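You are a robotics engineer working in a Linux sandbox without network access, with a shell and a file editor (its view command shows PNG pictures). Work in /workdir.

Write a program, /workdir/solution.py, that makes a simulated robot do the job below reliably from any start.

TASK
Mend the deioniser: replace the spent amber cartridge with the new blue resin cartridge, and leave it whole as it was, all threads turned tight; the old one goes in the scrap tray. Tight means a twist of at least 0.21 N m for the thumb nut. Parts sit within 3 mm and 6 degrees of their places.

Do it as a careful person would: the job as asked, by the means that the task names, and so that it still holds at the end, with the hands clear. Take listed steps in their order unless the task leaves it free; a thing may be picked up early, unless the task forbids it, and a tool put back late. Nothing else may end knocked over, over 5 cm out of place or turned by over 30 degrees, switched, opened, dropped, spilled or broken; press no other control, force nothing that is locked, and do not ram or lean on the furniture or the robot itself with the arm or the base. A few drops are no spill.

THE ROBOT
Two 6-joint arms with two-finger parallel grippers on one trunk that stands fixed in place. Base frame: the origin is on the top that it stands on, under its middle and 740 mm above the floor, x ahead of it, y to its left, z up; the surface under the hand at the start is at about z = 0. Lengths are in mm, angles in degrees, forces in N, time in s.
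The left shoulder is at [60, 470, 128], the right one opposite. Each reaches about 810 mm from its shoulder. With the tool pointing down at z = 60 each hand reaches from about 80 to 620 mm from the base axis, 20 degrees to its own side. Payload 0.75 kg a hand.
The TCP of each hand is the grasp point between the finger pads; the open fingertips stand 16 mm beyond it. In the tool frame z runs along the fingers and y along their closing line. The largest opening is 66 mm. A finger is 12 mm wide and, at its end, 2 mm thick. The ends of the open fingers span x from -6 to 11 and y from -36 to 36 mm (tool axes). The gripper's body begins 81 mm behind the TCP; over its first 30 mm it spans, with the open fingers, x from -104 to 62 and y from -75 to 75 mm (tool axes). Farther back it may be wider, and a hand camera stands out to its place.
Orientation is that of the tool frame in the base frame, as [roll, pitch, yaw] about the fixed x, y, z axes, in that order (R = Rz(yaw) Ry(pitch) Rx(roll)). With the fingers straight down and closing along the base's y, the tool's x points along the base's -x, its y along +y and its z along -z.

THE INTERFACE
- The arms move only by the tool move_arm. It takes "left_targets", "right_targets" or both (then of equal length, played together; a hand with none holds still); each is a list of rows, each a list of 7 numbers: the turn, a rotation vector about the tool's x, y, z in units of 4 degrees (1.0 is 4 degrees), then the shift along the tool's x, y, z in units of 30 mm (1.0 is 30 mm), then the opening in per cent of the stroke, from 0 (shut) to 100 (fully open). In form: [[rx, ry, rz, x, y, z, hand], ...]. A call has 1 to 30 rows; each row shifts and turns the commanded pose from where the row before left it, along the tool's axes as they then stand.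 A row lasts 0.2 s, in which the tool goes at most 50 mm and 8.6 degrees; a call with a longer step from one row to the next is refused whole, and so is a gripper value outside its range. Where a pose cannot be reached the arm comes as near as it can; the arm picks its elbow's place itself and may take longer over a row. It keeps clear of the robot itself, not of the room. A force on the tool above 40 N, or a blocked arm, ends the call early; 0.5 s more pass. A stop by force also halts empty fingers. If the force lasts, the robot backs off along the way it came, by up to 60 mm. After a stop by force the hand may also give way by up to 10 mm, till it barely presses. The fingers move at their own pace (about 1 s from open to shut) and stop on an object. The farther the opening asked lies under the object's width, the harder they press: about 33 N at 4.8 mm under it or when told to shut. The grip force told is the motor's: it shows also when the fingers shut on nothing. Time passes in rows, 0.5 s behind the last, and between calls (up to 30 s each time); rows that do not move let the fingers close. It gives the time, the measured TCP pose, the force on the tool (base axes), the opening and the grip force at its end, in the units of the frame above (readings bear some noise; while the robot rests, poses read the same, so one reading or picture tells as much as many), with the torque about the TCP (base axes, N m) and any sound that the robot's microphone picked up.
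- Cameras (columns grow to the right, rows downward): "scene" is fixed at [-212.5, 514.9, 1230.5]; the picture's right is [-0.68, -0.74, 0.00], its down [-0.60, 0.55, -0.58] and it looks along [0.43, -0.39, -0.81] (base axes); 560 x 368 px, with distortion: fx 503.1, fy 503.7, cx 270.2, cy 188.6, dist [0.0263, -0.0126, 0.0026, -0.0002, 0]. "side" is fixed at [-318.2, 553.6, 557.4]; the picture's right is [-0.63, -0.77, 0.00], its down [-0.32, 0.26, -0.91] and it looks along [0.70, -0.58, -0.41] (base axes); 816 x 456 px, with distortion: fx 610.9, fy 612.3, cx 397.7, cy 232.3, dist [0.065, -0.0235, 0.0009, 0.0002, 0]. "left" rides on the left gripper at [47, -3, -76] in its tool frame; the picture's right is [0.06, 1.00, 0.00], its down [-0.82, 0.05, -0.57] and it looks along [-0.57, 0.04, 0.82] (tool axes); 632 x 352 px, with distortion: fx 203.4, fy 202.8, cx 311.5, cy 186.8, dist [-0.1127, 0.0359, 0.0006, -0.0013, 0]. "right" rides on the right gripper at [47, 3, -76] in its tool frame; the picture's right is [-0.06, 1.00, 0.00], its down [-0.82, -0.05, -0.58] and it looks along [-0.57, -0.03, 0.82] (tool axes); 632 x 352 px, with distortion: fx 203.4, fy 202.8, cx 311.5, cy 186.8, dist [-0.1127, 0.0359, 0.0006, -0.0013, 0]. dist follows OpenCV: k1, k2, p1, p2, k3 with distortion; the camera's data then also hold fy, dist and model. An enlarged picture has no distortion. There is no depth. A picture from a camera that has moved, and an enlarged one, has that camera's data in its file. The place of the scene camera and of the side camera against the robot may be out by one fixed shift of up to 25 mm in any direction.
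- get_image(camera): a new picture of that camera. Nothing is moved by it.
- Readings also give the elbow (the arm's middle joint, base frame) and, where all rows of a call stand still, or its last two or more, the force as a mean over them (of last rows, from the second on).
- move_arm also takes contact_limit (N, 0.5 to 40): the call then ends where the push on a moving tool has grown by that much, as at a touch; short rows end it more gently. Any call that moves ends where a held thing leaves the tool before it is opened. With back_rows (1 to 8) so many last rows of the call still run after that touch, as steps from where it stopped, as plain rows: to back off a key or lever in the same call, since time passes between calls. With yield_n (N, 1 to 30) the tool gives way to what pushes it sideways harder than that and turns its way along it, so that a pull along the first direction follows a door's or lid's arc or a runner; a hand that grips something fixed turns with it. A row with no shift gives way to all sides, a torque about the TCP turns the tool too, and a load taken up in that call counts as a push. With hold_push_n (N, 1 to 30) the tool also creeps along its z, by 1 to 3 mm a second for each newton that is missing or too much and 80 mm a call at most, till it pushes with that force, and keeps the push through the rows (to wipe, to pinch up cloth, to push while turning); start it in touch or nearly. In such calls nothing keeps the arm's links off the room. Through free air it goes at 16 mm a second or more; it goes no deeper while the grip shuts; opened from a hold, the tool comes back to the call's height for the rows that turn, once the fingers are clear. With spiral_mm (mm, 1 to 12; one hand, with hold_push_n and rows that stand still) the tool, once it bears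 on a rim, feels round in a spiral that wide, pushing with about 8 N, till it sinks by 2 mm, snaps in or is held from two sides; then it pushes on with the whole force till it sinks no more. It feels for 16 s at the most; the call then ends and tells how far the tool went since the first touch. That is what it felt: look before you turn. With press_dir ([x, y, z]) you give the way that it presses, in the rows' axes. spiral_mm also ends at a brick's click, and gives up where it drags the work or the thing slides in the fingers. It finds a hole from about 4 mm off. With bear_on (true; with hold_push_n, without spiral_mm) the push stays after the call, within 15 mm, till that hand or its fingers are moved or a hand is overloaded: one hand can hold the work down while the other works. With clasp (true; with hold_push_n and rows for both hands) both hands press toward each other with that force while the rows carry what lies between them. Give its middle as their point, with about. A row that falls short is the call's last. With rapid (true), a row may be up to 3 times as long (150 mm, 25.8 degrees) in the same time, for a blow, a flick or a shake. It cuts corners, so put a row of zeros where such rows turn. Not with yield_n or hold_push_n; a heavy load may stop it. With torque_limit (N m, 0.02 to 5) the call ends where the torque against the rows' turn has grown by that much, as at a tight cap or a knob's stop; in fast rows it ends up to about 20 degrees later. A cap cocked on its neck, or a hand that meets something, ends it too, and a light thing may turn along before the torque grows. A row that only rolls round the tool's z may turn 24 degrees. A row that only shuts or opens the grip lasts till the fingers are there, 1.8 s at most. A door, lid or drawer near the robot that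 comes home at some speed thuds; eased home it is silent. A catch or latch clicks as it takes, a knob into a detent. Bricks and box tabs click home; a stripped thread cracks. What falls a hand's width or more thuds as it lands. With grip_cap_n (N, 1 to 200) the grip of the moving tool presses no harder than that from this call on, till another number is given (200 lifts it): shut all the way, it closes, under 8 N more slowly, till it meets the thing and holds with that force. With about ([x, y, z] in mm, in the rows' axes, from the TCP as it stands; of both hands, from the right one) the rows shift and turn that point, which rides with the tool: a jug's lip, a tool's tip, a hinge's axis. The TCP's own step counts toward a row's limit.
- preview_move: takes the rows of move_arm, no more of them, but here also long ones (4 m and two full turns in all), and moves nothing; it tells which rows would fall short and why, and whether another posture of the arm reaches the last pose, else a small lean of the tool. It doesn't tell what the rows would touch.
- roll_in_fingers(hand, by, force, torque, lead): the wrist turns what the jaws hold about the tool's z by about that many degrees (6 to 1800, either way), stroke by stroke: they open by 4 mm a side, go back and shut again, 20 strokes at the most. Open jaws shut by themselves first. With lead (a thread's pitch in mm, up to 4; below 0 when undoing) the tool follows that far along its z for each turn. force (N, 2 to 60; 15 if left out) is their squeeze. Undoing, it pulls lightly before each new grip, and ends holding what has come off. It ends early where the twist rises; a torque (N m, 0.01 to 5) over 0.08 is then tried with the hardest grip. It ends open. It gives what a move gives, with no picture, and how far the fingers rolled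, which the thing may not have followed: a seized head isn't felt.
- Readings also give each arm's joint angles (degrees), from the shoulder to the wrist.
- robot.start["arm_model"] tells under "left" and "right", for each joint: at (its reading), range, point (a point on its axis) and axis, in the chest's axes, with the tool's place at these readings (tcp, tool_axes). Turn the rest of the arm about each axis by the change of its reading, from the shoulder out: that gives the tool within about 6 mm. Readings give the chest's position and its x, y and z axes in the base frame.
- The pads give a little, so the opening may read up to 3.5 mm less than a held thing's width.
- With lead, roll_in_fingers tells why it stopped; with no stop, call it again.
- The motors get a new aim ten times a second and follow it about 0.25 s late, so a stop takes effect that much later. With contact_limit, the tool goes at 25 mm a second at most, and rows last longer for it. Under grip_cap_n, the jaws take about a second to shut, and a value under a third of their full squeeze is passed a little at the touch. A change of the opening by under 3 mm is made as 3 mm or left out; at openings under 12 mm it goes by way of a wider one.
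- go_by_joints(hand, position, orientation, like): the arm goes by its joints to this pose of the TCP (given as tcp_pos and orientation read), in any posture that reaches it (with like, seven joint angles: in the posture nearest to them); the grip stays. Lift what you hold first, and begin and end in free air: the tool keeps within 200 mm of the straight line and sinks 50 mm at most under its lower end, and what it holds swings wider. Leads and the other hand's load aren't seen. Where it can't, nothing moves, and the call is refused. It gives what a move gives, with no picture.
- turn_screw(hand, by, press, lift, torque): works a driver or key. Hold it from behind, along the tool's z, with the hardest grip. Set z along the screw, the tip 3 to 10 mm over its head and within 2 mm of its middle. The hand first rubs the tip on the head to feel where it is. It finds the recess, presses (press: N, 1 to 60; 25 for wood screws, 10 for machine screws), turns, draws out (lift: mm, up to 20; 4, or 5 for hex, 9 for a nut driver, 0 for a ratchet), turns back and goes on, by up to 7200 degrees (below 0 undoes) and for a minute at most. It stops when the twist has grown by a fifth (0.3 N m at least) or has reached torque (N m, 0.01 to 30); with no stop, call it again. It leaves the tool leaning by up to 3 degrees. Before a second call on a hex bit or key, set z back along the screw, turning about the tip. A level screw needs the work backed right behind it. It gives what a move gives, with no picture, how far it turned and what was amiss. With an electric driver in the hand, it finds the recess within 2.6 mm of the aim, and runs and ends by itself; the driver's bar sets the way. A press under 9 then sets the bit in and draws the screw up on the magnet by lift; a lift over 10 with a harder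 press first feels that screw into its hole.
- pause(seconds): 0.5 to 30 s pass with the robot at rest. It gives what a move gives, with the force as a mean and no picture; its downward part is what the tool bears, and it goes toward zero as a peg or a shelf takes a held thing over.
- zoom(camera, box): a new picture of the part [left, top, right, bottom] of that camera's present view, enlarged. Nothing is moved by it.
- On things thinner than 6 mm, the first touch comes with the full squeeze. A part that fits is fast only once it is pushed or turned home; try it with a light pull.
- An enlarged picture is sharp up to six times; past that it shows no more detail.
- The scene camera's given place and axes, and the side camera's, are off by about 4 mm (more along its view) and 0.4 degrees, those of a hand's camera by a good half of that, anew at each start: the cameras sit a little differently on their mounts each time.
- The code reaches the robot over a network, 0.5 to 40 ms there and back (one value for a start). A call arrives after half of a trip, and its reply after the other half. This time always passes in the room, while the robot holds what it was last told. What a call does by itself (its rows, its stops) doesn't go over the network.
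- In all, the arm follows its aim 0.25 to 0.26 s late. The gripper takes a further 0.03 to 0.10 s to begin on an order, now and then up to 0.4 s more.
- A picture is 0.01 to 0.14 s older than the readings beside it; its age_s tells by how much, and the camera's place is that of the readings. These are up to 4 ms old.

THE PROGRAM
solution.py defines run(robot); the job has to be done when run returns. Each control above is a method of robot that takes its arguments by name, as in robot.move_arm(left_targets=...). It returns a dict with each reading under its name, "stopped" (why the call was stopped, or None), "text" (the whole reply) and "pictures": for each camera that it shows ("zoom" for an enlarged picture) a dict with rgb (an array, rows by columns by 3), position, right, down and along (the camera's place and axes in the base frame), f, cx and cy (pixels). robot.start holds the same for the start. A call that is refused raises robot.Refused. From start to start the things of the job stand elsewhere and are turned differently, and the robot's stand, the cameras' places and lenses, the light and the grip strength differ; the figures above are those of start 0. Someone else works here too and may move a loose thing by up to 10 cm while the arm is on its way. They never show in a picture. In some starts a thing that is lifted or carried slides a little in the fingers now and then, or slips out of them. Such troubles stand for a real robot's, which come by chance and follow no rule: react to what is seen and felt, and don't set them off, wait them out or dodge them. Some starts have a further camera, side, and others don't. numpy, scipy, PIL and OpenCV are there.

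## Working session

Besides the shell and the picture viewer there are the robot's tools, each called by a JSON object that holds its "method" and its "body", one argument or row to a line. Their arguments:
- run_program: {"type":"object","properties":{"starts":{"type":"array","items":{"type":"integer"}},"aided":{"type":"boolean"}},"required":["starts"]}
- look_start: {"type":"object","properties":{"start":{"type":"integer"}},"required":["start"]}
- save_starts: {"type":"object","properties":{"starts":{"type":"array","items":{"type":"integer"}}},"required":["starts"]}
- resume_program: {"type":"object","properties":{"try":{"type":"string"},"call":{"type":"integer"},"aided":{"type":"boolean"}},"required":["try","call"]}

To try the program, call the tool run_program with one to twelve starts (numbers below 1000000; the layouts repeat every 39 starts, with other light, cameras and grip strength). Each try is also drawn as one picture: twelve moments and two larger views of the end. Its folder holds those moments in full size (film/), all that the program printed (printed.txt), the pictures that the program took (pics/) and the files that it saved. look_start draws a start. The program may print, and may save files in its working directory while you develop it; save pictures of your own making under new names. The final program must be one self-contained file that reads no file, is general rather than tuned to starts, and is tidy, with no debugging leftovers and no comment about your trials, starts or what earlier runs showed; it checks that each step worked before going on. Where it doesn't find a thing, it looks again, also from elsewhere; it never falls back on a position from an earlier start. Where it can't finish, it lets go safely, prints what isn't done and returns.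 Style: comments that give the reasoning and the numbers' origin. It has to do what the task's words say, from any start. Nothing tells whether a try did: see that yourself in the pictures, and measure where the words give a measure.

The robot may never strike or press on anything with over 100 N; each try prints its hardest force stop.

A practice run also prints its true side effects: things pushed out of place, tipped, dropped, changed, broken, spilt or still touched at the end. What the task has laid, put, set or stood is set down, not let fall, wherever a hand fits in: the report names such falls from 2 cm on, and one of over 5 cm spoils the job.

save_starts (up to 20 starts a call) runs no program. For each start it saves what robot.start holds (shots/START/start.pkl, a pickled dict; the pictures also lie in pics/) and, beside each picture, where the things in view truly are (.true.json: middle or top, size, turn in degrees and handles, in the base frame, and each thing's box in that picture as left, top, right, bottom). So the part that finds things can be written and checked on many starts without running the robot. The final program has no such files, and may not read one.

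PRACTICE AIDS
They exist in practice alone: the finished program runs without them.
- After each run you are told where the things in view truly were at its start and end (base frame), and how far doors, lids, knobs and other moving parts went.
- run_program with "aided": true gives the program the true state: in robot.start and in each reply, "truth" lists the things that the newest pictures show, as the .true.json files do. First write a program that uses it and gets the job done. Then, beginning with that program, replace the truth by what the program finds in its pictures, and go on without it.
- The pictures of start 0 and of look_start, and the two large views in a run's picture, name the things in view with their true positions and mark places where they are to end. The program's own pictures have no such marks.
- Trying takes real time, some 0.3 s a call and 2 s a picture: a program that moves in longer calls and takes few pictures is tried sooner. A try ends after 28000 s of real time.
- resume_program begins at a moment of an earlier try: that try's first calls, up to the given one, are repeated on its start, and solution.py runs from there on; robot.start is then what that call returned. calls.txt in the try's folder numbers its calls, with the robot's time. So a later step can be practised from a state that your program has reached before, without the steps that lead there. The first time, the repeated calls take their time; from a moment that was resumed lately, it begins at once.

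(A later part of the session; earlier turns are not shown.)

```bash
cd /workdir && cat src/d_bench.py
```

```text
# ---------------------------------------------------------------- the bench

# The underside of the gripper's body and the same 30 mm farther back, from the data sheet, and the wrist.
# The body has its full width only along the fingers' rail, and is 60 mm wide at its ends.
BODY = np.array([(x, y * np.interp(x, [-104, -40, 35, 62], [30, 75, 75, 30]), z)
                 for x in np.linspace(-104, 62, 12) for y in np.linspace(-1, 1, 11) for z in (-81, -111)
                 if z == -81 or x in (-104, 62) or abs(y) == 1]
                + list(itertools.product((-50, 50), (-50, 0, 50), (-145, -175, -205))))
# Standpoints (x, y, yaw, lean) at z = 300, over all that stands on the table. The first list shows the
# table ahead, from two places, since a cartridge seen from straight above hides its colour. The second
# is for looking again; it adds the rest of what the arm can reach.
SURVEY = ([(230, 340, -15, -15), (230, 340, -15, 12), (250, 120, 10, 12), (250, 120, 10, -15)],
          [(420, 440, 30, 15), (240, 560, -90, 0), (180, 140, -120, 0), (0, 140, 0, 0), (300, 200, -20, 25)])


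def fingers(opening):
    corners = [(piece + [0, opening / 2, 0]) * [1, side, 1] for piece in FINGER for side in (-1, 1)]
    return np.concatenate([(P[:, None] * t + P * (1 - t))[np.triu_indices(len(P))] for P in corners for t in (.3, .7)])


def tips(T):
    """The height of the lowest point of the fingertips, which touch down 18.4 mm beyond the TCP."""
    return apply(T, [(8.6, 0, 18.4), (-1.2, 0, 18.4)])[:, 2].min()


def rim(name, step=12):
    """Points on a part's edges, in its own frame."""
    return np.concatenate([outline(solid, solid[1], step)[0] for solid in shape(name)])


def extent(name, T):
    """The heights of a part's lowest and highest point."""
    z = apply(T, rim(name, 3))[:, 2]
    return z.min(), z.max()


def middle(name, T):
    return apply(T, [0, 0, height(name) / 2])


def laid(name, T):
    """The pose in which a part turned like T comes to rest on the table, with its middle over the origin."""
    T = levelled(T)
    return at(*-middle(name, T)[:2], -extent(name, T)[0]) @ T


class Bench:
    """What is where, kept up to date by looking, and the ways between."""

    def __init__(self, robot):
        self.arm = Arm(robot)
        self.mounted = {name: T for name, T in HOME.items() if name != 'blue'}  # in the frame of the base
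        self.loose = {}  # in the robot's frame
        self.held, self.hold = None, None  # a name, and its pose in the tool frame
        self.floor, self.seal_rides = None, False
        self.missing = self.hindrance = None  # a part that is being looked for; one that lies in the hand's way

    def pose(self, name):
        if name == self.held:
            return self.arm.true() @ self.hold
        return self.loose[name] if name in self.loose else self.arm.device() @ self.mounted[name]

    def solids(self, name):
        return shape(name) + SEAL_ON_CARTRIDGE * (name == 'blue' and self.seal_rides)

    def parts(self, *without):
        return [(self.solids(name), self.pose(name)) for name in [*self.mounted, *self.loose, self.held] if name not in (None, *without)]

    # -- finding

    def survey(self):
        """Find the deioniser, the new cartridge and the tray, calibrate the arm and map the free table."""
        arm, views = self.arm, []
        arm.clear_other_hand()
        if not (arm.calibrate_camera() or arm.calibrate_camera()):
            raise Trouble('the hand camera does not show the fingertips')
        for standpoints in SURVEY:
            for x, y, yaw, lean in standpoints:
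                self.travel(hand_pose([x, y, 300], yaw, lean))
                views += arm.look()
            fixed = [View(arm.robot.get_image(camera=name)['pictures'][name])
                     for name in ('scene', 'side') if name in arm.robot.start['pictures']]
            if not self.calibrate(self.search('base', views + fixed, Floor.CENTRE, Floor.RADIUS), views):
                continue
            for name in ('blue', 'tray'):
                found = (self.search(name, arm.placed(views), Floor.CENTRE, Floor.RADIUS)
                         or self.search(name, fixed, Floor.CENTRE, Floor.RADIUS))
                if found:
                    self.loose[name] = found[0]
            if len(self.loose) == 2:
                self.floor = Floor(views, self.parts())
                return
        raise Trouble('the deioniser, the blue cartridge and the tray were not all found')

    def marks(self):
        """The parts by whose colours the deioniser is told from above."""
        names = ('head', 'nut 1', 'nut 2') if 'head' in self.mounted else ('seal 1', 'seal 2')
        return [(shape(name), self.mounted[name]) for name in names if name in self.mounted]

    def assembly(self):
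        return [(self.solids(name), T) for name, T in self.mounted.items()]

    def search(self, name, views, centre, radius, rests=(np.eye(4),), least=.5):
        """Poses, the likeliest first, at which a patch of colour and the edges both show a thing in one of rests."""
        whole = name == 'base'
        others, floor = ([], None) if whole else (self.parts(name), self.floor)
        prior = spread([10, 10, 8], [2, 2, 5]) if whole else spread([10, 10, 1], [.5, .5, 10])
        found = []
        for view, rest in itertools.product(views, rests):
            parts = self.assembly() if whole else [(self.solids(name), rest)]
            for place in patches(view, self.marks() if whole else parts, others, centre, radius, 1 if whole else 2 if view.zoom > 1 else 4, floor):
                if kind(name) in ('blue', 'amber') and rest[2, 2] > .7:  # the colour shows on the wall that faces the camera
                    place = at(*(place[:2, 3] + 12 * unit(place[:2, 3] - view.pose[:2, 3])))
                if not (whole or self.borne(name, place @ rest)):
                    continue
                pivot = (0, 0) if whole else apply(rest, biggest(shape(name))[1])[:2]  # the middle of the patch
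                for turn in range(0, 360, 180 if whole else 30 if abs(rest[2, 2]) < .7 else 360):
                    T = place @ at(*pivot, 0, turn) @ inv(at(*pivot))
                    if view.zoom > 1:  # a small part's rims lie close together, and a fit would take one for another
                        T = scan(view, self.solids(name), T @ rest, others, 9) @ inv(rest)
                    fit = fit_parts([view], [(solids, T @ P) for solids, P in parts], others, T[:3, 3], prior, (10, 6, 4, 3))
                    T = at(*(fit.motion @ T)[:2, 3], 0, heading(fit.motion @ T)) @ rest
                    if fit.score > least and fit.count > 12 and (whole or self.borne(name, T)):
                        found.append((fit.count * fit.score, T))
        return [T for _, T in sorted(found, key=lambda item: -item[0])]

    def borne(self, name, T):
        """Whether a part at T is outside of the others, with the table or one of them under it."""
        others, point, low = self.parts(name), middle(name, T), extent(name, T)[0]
        return distance(point, others) > 2 and (low < 5 or distance(np.r_[point[:2], low - 6], others) < 3)

    def calibrate(self, places, views):
        """Look at the deioniser from both sides; its known shape shows how the hand truly stands."""
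        arm = self.arm
        for place in places[:3]:
            arm.anchor(place)
            seen = 0
            for side in (90, -90, 45, -135):
                T = self.viewpoint(apply(arm.device(), [0, 0, 100]), 160, heading(arm.device()) + side)
                self.travel(T)
                views += arm.look()
                seen += self.sight(views[-1:], (16, 10, 6, 3, 3)) if seen else self.regain(views[-1:])
                if seen == 2:
                    return True
        return False

    def viewpoint(self, target, far, yaw):
        """A reachable pose near that yaw, with target in the camera's clear strip, far mm beyond the TCP."""
        def pose(turn, lean):
            # The strip's middle is 11 degrees off the fingers' axis; a held part hides that, but not what is beside it.
            x, y = np.array([.12, .55] if self.held else [.2, 0]) * (far + 76)
            return hand_pose(target, yaw + turn, lean) @ at(x - 47, y, -far)
        options = sorted(itertools.product(range(-180, 180, 20), (12, 0, -12, 24)), key=lambda o: abs(o[0]) + 2 * abs(o[1] - 12))
        for T in itertools.starmap(pose, options):
            if self.reaches(T) and self.clearance(T) > 15:
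                return T
        raise Trouble('there is no place to look from')

    def sight(self, views, reaches=(7, 4, 2, 2)):
        """Bring the arm's calibration and the deioniser's place up to date, if the views show it about as expected.

        It stands free, and turning a nut can drag it. So unless the fit is a clear one, places around are tried too.
        """
        arm, parts, others = self.arm, self.assembly(), self.parts(*self.mounted)
        best = arm.sight(views, parts, others, reaches)
        if best.score < .72:
            fit = max((arm.sight(views, parts, others, (12, 7, 4, 2, 2), pushed) for pushed in itertools.product((0, -6, 6), repeat=2)),
                      key=lambda fit: fit.score * fit.count)
            if fit.score * fit.count > 1.15 * best.score * best.count:
                best = fit
        if best.score > .55 and best.count > 60:
            arm.state, arm.cov = best.estimate
            arm.placed(views)
            return True
        return False

    def regain(self, views):
        """Find the deioniser afresh, near where it was thought to be."""
        before = self.arm.device()
        for T in self.search('base', views[:1], before[:2, 3], 130):
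            self.arm.anchor(T)
            if self.sight(views, (16, 10, 6, 3, 3)):
                return True
        self.arm.anchor(before)
        return False

    def examine(self, name, views, shift, degrees, reaches=(9, 6, 4, 2, 2), farther=()):
        """The pose at which the views show a part, given how far it may be from the expected one; or None.

        Unless the first fit is a clear one, the fit is also started from the poses farther.
        """
        shift = np.maximum(shift, [0, 0, 1.5 * (name == 'head')])  # it is so big in the picture that its width tells its height
        prior, others = spread(shift, degrees, self.arm.true() if name == self.held else np.eye(4)), self.parts(name)
        best, merit = None, 0
        for i, T in enumerate([self.pose(name), *farther]):
            fit = fit_parts(views, [(self.solids(name), T)], others, middle(name, T), prior, reaches, .25)
            score = min(fit.score, fit.least + .1) if name in ('head', 'tray') and name in self.loose else fit.score
            if score > .5 and fit.count > 12 and score * fit.count > merit:
                best, merit = fit.motion @ T, score * fit.count * (1 if i else 1.1)  # a move has to show clearly
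                if i == 0 and score > .62:
                    break
        return best

    # -- getting about

    def clearance(self, T, opening=66, ignore=()):
        """How far the hand at T, with what it holds, is from the things on the table."""
        points = [BODY, fingers(opening)] + ([apply(self.hold, rim(self.held))] if self.held else [])
        points = apply(T, np.concatenate(points))
        column = [can(65, 0, 180, BLACK, *self.arm.shoulder[:2])], np.eye(4)  # what the arm itself stands on
        nearest = distance(points, self.parts(self.held, *ignore) + [column]).min()
        if self.floor:  # what is not known is taken to rise like the instruction board: by 1.9 to 1, up to 240
            high = points[(points[:, 2] > 60) | (np.arange(len(points)) < len(BODY))]
            nearest = min(nearest, np.maximum(self.floor.room(high) + high[:, 2] / 1.9, high[:, 2] - 240).min())
        return nearest

    def posture(self, T):
        """Place, tilt and the wrist's roll of a hand pose. Ways run straight in these, so never past the roll's end."""
        tilt = unit(np.cross([0, 0, -1], T[:3, 2])) * np.arccos(min(1, -T[2, 2]))
        return np.r_[T[:3, 3], tilt, wrap(heading(frame(rotation(-tilt)) @ T) - self.arm.bearing(T[:3, 3]))]

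    def reaches(self, T):
        return self.arm.reaches(T) and abs(self.posture(T)[6]) < ROLL

    def posed(self, posture, z):
        """The hand's pose with that posture at the height z, or as high as the arm reaches there."""
        T = nudge(hand_pose([*posture[:2], z], posture[6] + self.arm.bearing(posture)), np.r_[0, 0, 0, posture[3:6]])
        return raised(T, min(0, self.arm.headroom(T)))

    def lowest(self, posture, least):
        """The height, from least upwards, at which the hand clears everything by 20 mm, or else by as much as it can."""
        rooms = []
        for z in least + np.arange(0, 300, 15):
            T = self.posed(posture, z)
            room = self.clearance(T, self.arm.width) if self.floor else 20
            if self.held:
                room = min(room, extent(self.held, T @ self.hold)[0] + 5)
            if room >= 20:
                return z
            rooms.append((room, -z))
        if max(rooms)[0] < 3:
            raise Trouble('there is no free way for the hand')
        return -max(rooms)[1]

    def travel(self, T):
        """Go to T over what is in the way. A part is carried low, so that it has not far to fall."""
        arm = self.arm
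        a, b = self.posture(arm.true()), self.posture(T)
        d, nearest = b - a, min(180, arm.radius(a), arm.radius(b))  # keep off the arm's own foot
        stations = np.linspace(a, b, int(max(norm(d[:2]) / 30, np.degrees(norm(d[3:6])) / 5, abs(d[6]) / 7)) + 2)
        for c in stations[1:-1]:
            c[:2] = arm.shoulder[:2] + (c[:2] - arm.shoulder[:2]) * max(1, nearest / arm.radius(c))
            c[2] = self.lowest(c, (min if self.held else max)(a[2], b[2]))
        z = stations[:, 2]
        z[:] = np.minimum(np.maximum.accumulate(z), np.maximum.accumulate(z[::-1])[::-1])  # no dips on the way
        path = []
        for p, q in zip(stations, stations[1:]):  # up before a step across, down after it
            levels = np.linspace(p[2], q[2], int(abs(q[2] - p[2]) / 30 + 1.95))
            path += [self.posed(p, z) for z in levels[1:]] + [self.posed(q, q[2])] if q[2] > p[2] else [self.posed(q, z) for z in levels]
        arm.follow(path)
```

```bash
cd /workdir && cat src/e_job.py
```

```text
# ---------------------------------------------------------------- handling

# How each part is handled. above: the TCP's height over its underside, so that the fingertips hold its
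# widest band and stay off what it stands on. along: where it lies along the tool's x; the pads' tips are
# centred at 3.7, but a nut has to be on the roll axis. way: how far it goes down its rod or spigot, or
# into its cup. aim: about half of the play that it has there.
Grip = namedtuple('Grip', 'above along width opening force way aim')
GRIPS = {'nut': Grip(21.5, 0, 30, 52, 20, 11, .6), 'sleeve': Grip(20.3, 3.5, 19.6, 38, 15, 21, .7),
         'seal': Grip(19, 3.7, 27, 36, 18, 14, .4), 'head': Grip(21, 2, 41.6, 62, 40, 37, .6),
         'amber': Grip(62, 2, 40, 56, 25, 10, .8), 'blue': Grip(62, 2, 40, 60, 25, 10, .8)}
# What a part touches in the deioniser; the fingers cannot keep away from these.
NEIGHBOURS = {'nut': ('sleeve 1', 'sleeve 2', 'head'), 'sleeve': ('head', 'base'), 'seal': ('amber', 'blue'),
              'head': ('amber', 'blue', 'seal'), 'amber': (), 'blue': ('base',)}
# The tilts at which a fallen part can come to rest and look different.
TILTS = {'nut': (0, 90, 180), 'sleeve': (0, 90), 'seal': (0, 90), 'amber': (0, 90), 'blue': (0, 90)}
# The heights at which it can do so: on the table, on the base and on the head.
LEVELS = 0, 22, 113
# A part is tipped by a quarter turn from this lean of the hand to 90 degrees less. At both, the lowest
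# corner of the gripper's body is about as high as the TCP.
TIPPING = 52


def rests(name, levels=(0,)):
    return [raised(laid(name, pitch(tilt)), level) for tilt in TILTS.get(kind(name), [0]) for level in levels]


def grip_of(name):
    return GRIPS[kind(name)]


def usual_hold(name, lean=0):
    return inv(hand_pose([0, 0, grip_of(name).above], 0, lean) @ at(-grip_of(name).along, 0))


def by_faces(hold):
    """Whether a part's axis lies along the closing line."""
    return abs(hold[1, 2]) > .7


def slant(hold):
    """The hand's lean at which a part in that hold is upright."""
    return np.degrees(np.arctan2(-hold[0, 2], -hold[2, 2]))


def tool_poses(name, T, hold):
    """The hand's poses that have a part at T with that hold, over the turns that leave a standing part alike."""
    turns = [0] if abs(T[2, 2]) < .7 else [0, 180] if name == 'head' else range(0, 360, 15)
    return [T @ at(0, 0, 0, turn) @ inv(hold) for turn in turns]


def pinches(name, T, leans, turns):
    """Hand poses on the thickest piece of a part that lies anyhow, with the fingertips 2 mm or more off the ground."""
    _, centre, half, _ = biggest(shape(name))
    yaw = heading(T) if abs(T[2, 2]) > .7 else np.degrees(np.arctan2(-T[1, 2], -T[0, 2]))
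    poses = []
    for lean, turn in itertools.product(leans, turns):
        P = hand_pose(apply(T, centre), yaw + turn, lean) @ at(-3.7, 0, -12 if half[0] < 19 else -4)
        poses.append(raised(P, max(0, 2 + extent(name, T)[0] - tips(P))))
    return poses


def grasps(name, T, lean):
    """The grasps that give the usual hold on an upright part, or else those from which it can be tipped towards upright."""
    if T[2, 2] > .7:
        return tool_poses(name, T, usual_hold(name, lean))
    return pinches(name, T, [TIPPING], range(0, 360, 30) if T[2, 2] < -.7 else [0])


def other_grasps(name, T):
    """Grasps that will do to get a part out of a corner; a thin one on its rim can be taken by its faces too."""
    step = 180 if name == 'head' else 15 if abs(T[2, 2]) > .7 else 90 if height(name) < 20 else 180
    return pinches(name, T, (0, 15, -15, 30, -30, 45), range(0, 360, step))


class Handler(Bench):
    """Picking parts up and setting them down."""

    def room(self, name, T, lift, ignore=()):
        """The clearance, up to 25, of the hand at T, open 4 mm a side round a part; -inf if it cannot get there and lift."""
        if not (self.reaches(T) and self.reaches(raised(T, lift))):
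            return -np.inf
        return min(self.clearance(T, grip_of(name).width + 8, (name, *ignore)), 25)

    def choose(self, name, poses, lift, roll=None, ignore=()):
        """Of the poses, the one nearest to roll; without it, the one with most room and little leaning and rolling."""
        now = self.posture(self.arm.true())[6]

        def merit(T):
            room, posture = self.room(name, T, lift, ignore), self.posture(T)
            if roll is not None and room > -np.inf:
                return -abs(posture[6] - roll)
            return room - 15 * norm(posture[3:6]) - abs(posture[6] - now) / 100
        T = max(poses, key=merit)
        if merit(T) == -np.inf:
            raise Trouble(f'the {name} is out of reach')
        return T

    def in_the_way(self, name):
        """A loose part that takes much of the hand's room at another, and can itself be taken; or None."""
        def most(name, *ignore):
            T = self.pose(name)
            return max(self.room(name, P, 40, ignore) for P in grasps(name, T, 0) + other_grasps(name, T))
        enough = max(most(name) + 8, 0)
        return next((other for other in self.loose if other not in (name, 'tray', 'amber')
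                     and most(name, other) > enough and most(other) > 6), None)

    # -- keeping track

    def note(self, name, T):
        if name in self.mounted:
            self.mounted[name] = inv(self.arm.device()) @ T
        else:
            self.loose[name] = T

    def locate(self, name, views=None):
        """Look at a part from where the hand is and note its place; False if it is not about where it was."""
        T = self.pose(name)
        views = views or self.arm.look(None if name == 'tray' else middle(name, T))
        if name in self.loose:
            around = [at(x, y) @ T for x, y in itertools.product((0, -11, 11), repeat=2) if x or y]
            around += [T @ at(x, 0) for x in (-12, 12, -24, 24) if name == 'head']
            T = self.examine(name, views, [5, 5, .5], [.3, .3, 4], farther=around)
        else:  # it can be off its place by its play alone
            T = self.examine(name, views, [1, 1, .3], [.2, .2, .5], (4, 2, 2)) if self.sight(views) else None
        if T is not None:
            self.note(name, levelled(T))
        return T is not None

    def perched(self, name, views=None):
        """Look whether a part is on its rod or spigot or in its cup, at whatever height, and note where."""
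        views = views or self.arm.look(middle(name, self.arm.device() @ HOME[name]))
        self.mounted[name] = HOME[name]
        if not self.sight(views):
            return False
        higher = [raised(self.pose(name), dz) for dz in range(6, grip_of(name).way, 6)]
        T = self.examine(name, views, [1, 1, 3], [2, 2, 1], farther=higher)
        if T is not None:
            self.note(name, T)
        return T is not None

    def seek_base(self):
        """Find the deioniser again. The picture is wide enough for all of it if it lies across."""
        arm = self.arm
        for side in (90, -90, 45):
            self.travel(self.viewpoint(apply(arm.device(), [0, 0, 100]), 160, heading(arm.device()) + side))
            views = arm.look()
            if self.sight(views) or self.regain(views):
                return True
        return False

    def seek(self, name):
        """A part is not where it was: look on its place if it was there, then around, then all over the table."""
        self.missing = name
        self.look_for(name)
        self.missing = None

    def look_for(self, name):
        arm, before = self.arm, self.pose(name)
        centre = before[:3, 3] * [1, 1, 0]
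        if name in self.mounted:
            seen = self.seek_base()
            for side in (90, -90) * seen:
                self.travel(self.viewpoint(middle(name, self.pose(name)), 70, heading(arm.device()) + side))
                if self.perched(name):
                    return
            was = self.mounted.pop(name)
            if not (seen or self.seek_base()):  # without a big part it looks too different
                self.mounted[name] = was
                raise Trouble('the deioniser was not found again')
        self.loose[name] = before = at(*centre, heading(before))
        around = [self.viewpoint(centre, 230, arm.bearing(centre) + turn) for turn in (0, 120, -120)]
        refuted = []
        for standpoint in around + [hand_pose([x, y, 300], yaw, lean) for x, y, yaw, lean in SURVEY[0] + SURVEY[1]]:
            self.travel(standpoint)
            for T in self.sightings(name):
                if all(norm(middle(name, T) - place) > 20 for place in refuted):
                    self.loose[name] = T
                    if name == 'tray' or self.identify(name):
                        if name == 'head' and self.pose(name)[:3, 0] @ before[:3, 0] < 0:  # its ends look alike
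                            self.loose[name] = self.pose(name) @ at(0, 0, 0, 180)
                        return
                    self.loose[name] = before
                    refuted.append(middle(name, T))
        raise Trouble(f'the {name} was not found again')

    def sightings(self, name):
        """Poses at which a part seems to lie, seen from afar; patches that may be a small one are enlarged."""
        arm = self.arm
        views = arm.look()
        self.floor.add(views)
        eye, centre = views[0].pose[:3, 3], arm.device()[:2, 3]
        if name in ('tray', 'head'):
            return self.search(name, views, eye[:2], eye[2], rests(name))[:1]
        for level, (around, radius) in zip(LEVELS, [(eye[:2], eye[2]), (centre, 130), (centre, 130)]):
            for place in patches(views[0], [(shape(name), at(0, 0, level))], self.parts(name), around, radius, 2, self.floor):
                point = middle(name, raised(place, level))
                if self.borne(name, raised(place, level)):
                    found = self.search(name, arm.look(point, False), point[:2], 20 + height(name) / 2, rests(name, [level]), .6)
                    if found:
                        return found[:1]
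        return []

    def identify(self, name):
        """Look from near by whether a part is where a far look suggests, and how it lies.

        A likeness in print or on another thing is at another height, so it shifts between the two views.
        The head has to lie across the picture, or one of its ends may be hidden.
        """
        arm, T, long = self.arm, self.pose(name), name == 'head'
        place = middle(name, T)
        yaw = arm.bearing(place) + long * wrap(2 * (heading(T) + 90 - arm.bearing(place))) / 2
        try:
            self.travel(self.viewpoint(place, 160 if long else 90 + height(name) / 2, yaw))
        except Trouble:
            return False
        views, shift = arm.look(None if long else place)[-1:], 120 if long else 8 + grip_of(name).width / 2
        found = self.search(name, views, place[:2], shift + 15, rests(name, [extent(name, T)[0]]), .5 if long else .6)
        if found:
            self.loose[name] = found[0]
        return bool(found) and norm(middle(name, found[0]) - place) < shift

    # -- taking

    def approach(self, name, lean=0, roll=None):
        """Bring the open fingers down beside a part."""
        arm, grip = self.arm, grip_of(name)
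        for _ in range(5):
            before = self.pose(name)
            low, top = extent(name, before)
            top = min(top, low + SHOULDER_OF_CARTRIDGE) + 4  # the fingers come down from 4 mm over its full width
            poses, ignore = grasps(name, before, lean), NEIGHBOURS[kind(name)] * (name in self.mounted)
            lift = top - tips(poses[0]) + 6
            if name == 'head':  # the wrist must be able to put it back the same way round
                poses = [T for T in poses if self.reaches(raised(arm.device() @ HOME[name] @ inv(before) @ T, 55))] or poses
            if (lean or name in self.loose) and max(self.room(name, T, lift, ignore) for T in poses) < 6:
                poses += other_grasps(name, before)
            grasp = self.choose(name, poses, lift, roll, ignore)
            room = self.room(name, grasp, lift, ignore)
            if room < 2 and name in self.loose:
                self.hindrance = self.in_the_way(name)
            if room < -3 or self.hindrance:  # the hand is reckoned a little too big
                raise Trouble(f'there is no room for the hand at the {name}')
            depth = top - tips(grasp)
            over = raised(grasp @ at(0, 0, -25), depth)
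            over = raised(over, min(0, arm.headroom(over)))
            self.travel(over)
            arm.grip(min(grip.opening, grip.width + 8 + 2 * max(room, 0)))
            if not self.locate(name):
                self.seek(name)
                continue
            grasp = levelled(self.pose(name)) @ inv(levelled(before)) @ grasp
            start = arm.above(grasp, depth)
            arm.glide(start)
            arm.settle(start, PADS, .8 if kind(name) in ('nut', 'seal') else 1.3, 1.5, 6)
            way = arm.true()[2, 3] - grasp[2, 3]
            short = depth / 3 if name in self.loose else 2.5  # beside a fallen part, a finger may meet something else
            if arm.plunge(way, way - 1.5, 4) > way - short:
                arm.relax()
                return
            arm.glide(over)
        raise Trouble(f'the fingers do not get round the {name}')

    def holding(self, name):
        width = height(name) if by_faces(inv(self.arm.true()) @ self.pose(name)) else grip_of(name).width
        return abs(self.arm.width - width + 1) < 3  # the pads give about 1 mm

    def close_on(self, name, force):
        self.arm.grip(0, force)
        self.arm.relax()
        if not self.holding(name):
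            raise Trouble(f'the {name} is not between the fingers')

    def take(self, name, hold):
        """Note a part as held, where the shut fingers must have it."""
        self.held, self.hold = name, at(0, -middle(name, hold)[1]) @ hold
        self.mounted.pop(name, None)
        self.loose.pop(name, None)

    def lift(self, name, lean):
        arm, grip = self.arm, grip_of(name)
        self.approach(name, lean)
        # A seal that no spigot keeps round is squashed by 0.35 mm per N.
        self.close_on(name, 2 if name == 'seal' and self.pose(name)[2, 3] < 40 else grip.force)
        way = grip.way + 10 if name in self.mounted else 20
        self.take(name, inv(arm.true()) @ self.pose(name))
        # One picture cannot tell a shift across from a shift down. Now the height is known, so it shows the first.
        T = self.examine(name, arm.look(middle(name, self.pose(name)), name == 'head'), [1.5, .4, .3], [.5, .5, 1], (5, 3, 2, 2))
        if T is not None:
            self.hold = inv(arm.true()) @ T
        arm.glide(raised(arm.true(), way), 4, free=False)
        self.check_hold()

    def pick(self, name, lean=0):
        """Get the usual hold on a part. One that lies askew or in a corner goes by way of free table."""
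        for _ in range(6):
            if self.held != name:
                self.lift(name, lean)
            if abs(slant(self.hold) - lean) < (6 if name == 'seal' else 10) and not by_faces(self.hold):
                return
            self.park(lean)
        raise Trouble(f'the {name} does not come upright')

    def check_hold(self, views=None):
        """See how far the part has slid and swung between the fingers; False if the pictures do not tell."""
        name, T = self.held, self.pose(self.held)
        if not self.holding(name):
            raise Trouble(f'the {name} slipped out')
        views = views or self.arm.look(middle(name, T), name == 'head')
        slid = [raised(T, -dz) for dz in (4, 8, 12, 17, 22, 28, -5) if dz < height(name)]
        T = self.examine(name, views, [.15, .3, 3], [.7, 1.5, 1], farther=slid)
        if T is None:
            T = self.examine(name, views, [2, .4, 3], [.7, 8, 1], farther=slid)
        if T is not None:
            self.hold = inv(self.arm.true()) @ T
        return T is not None

    # -- setting down

    def let_go(self, name):
        arm = self.arm
        arm.relax()
        arm.grip(grip_of(name).opening)
        self.held = None
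        arm.glide(raised(arm.true(), min(min(height(name), 40) + 20, arm.headroom(arm.true()))), 8)

    def spot(self, name, hold, lean=0, keep=()):
        """A pose on free table, as upright as the hold allows, at which a part can be left and taken again.

        It is near the part's home and the middle of the arm's reach, and clear of the parts keep.
        """
        arm, others = self.arm, self.parts(self.held) + list(keep)
        leans = [0] if by_faces(hold) else wrap(slant(hold) + np.array([0, 90, -90, 180]))
        down = next(a for a in leans if TIPPING - 100 < a < TIPPING + 8)
        rest = laid(name, hand_pose([0, 0, 0], 0, down) @ hold)
        cells = self.floor.grid[::3, ::3].reshape(-1, 3)
        cells = cells[(abs(arm.radius(cells) - 345) < 140) & (self.floor.room(cells) > 16)]
        ends = [(x, 0, 8) for x in np.linspace(-95, 95, 7)] if name == 'head' else [(0, 0, 8)]
        # A short way counts for most; then comes room from the table's clutter, into which a part could roll.
        merit = (np.minimum(self.floor.room(cells), 120) / 8 - abs(arm.radius(cells) - 320) / 15
                 - norm(cells - (arm.device() @ HOME[name])[:3, 3] * [1, 1, 0], axis=1) / 8)
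        rated = []
        for yaw in range(0, 180, 15 if name == 'head' else 180):
            points = cells[:, None] + apply(at(0, 0, 0, yaw), ends)
            room = np.minimum(self.floor.room(points), distance(points, others) - 15).min(1)
            rated += [(min(r, 45) + m, at(*p, yaw)) for r, m, p in zip(room, merit, cells) if r > (30 if height(name) > 40 else 16)]
        best, most = None, 6
        for _, place in sorted(rated, key=lambda item: -item[0])[::len(rated) // 120 + 1]:
            for turn in range(0, 360, 180 if name == 'head' else 45):
                T = place @ at(0, 0, 0, turn) @ rest
                room = self.room(name, T @ inv(hold), 20)
                if room > most:
                    again = max(self.room(name, P, 40) for P in grasps(name, T, lean)[::1 if name == 'head' else 3])
                    # Tipping is a gain even if the part has to be moved once more before the next one.
                    room = min(room, max(again, 6 + room / 10) if down < TIPPING - 85 else again)
                if room > 18:
                    return T
                if room > most:
                    best, most = T, room
        if best is None:
            raise Trouble(f'there is no free place for the {name}')
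        return best

    def set_down(self, T, lift=20):
        """Set the held part down at T."""
        arm, name = self.arm, self.held
        goal = self.choose(name, tool_poses(name, T, self.hold), lift)
        self.travel(raised(goal, lift))
        sure = self.check_hold()
        goal = raised(goal, extent(name, T)[0] - extent(name, goal @ self.hold)[0])
        if sure:
            arm.glide(arm.above(goal, 8))
        arm.plunge(arm.true()[2, 3] - goal[2, 3] + 6, 7, 4)
        self.loose[name] = at(*middle(name, self.pose(name))[:2], extent(name, T)[0]) @ laid(name, self.pose(name))
        self.let_go(name)

    def park(self, lean=0):
        """Set the held part on free table; the small ones leave room for the head."""
        keep = []
        if 'head' in self.mounted and 'amber' in self.mounted:
            keep.append((shape('head'), self.spot('head', usual_hold('head'))))
        self.set_down(self.spot(self.held, self.hold, lean, keep))
```

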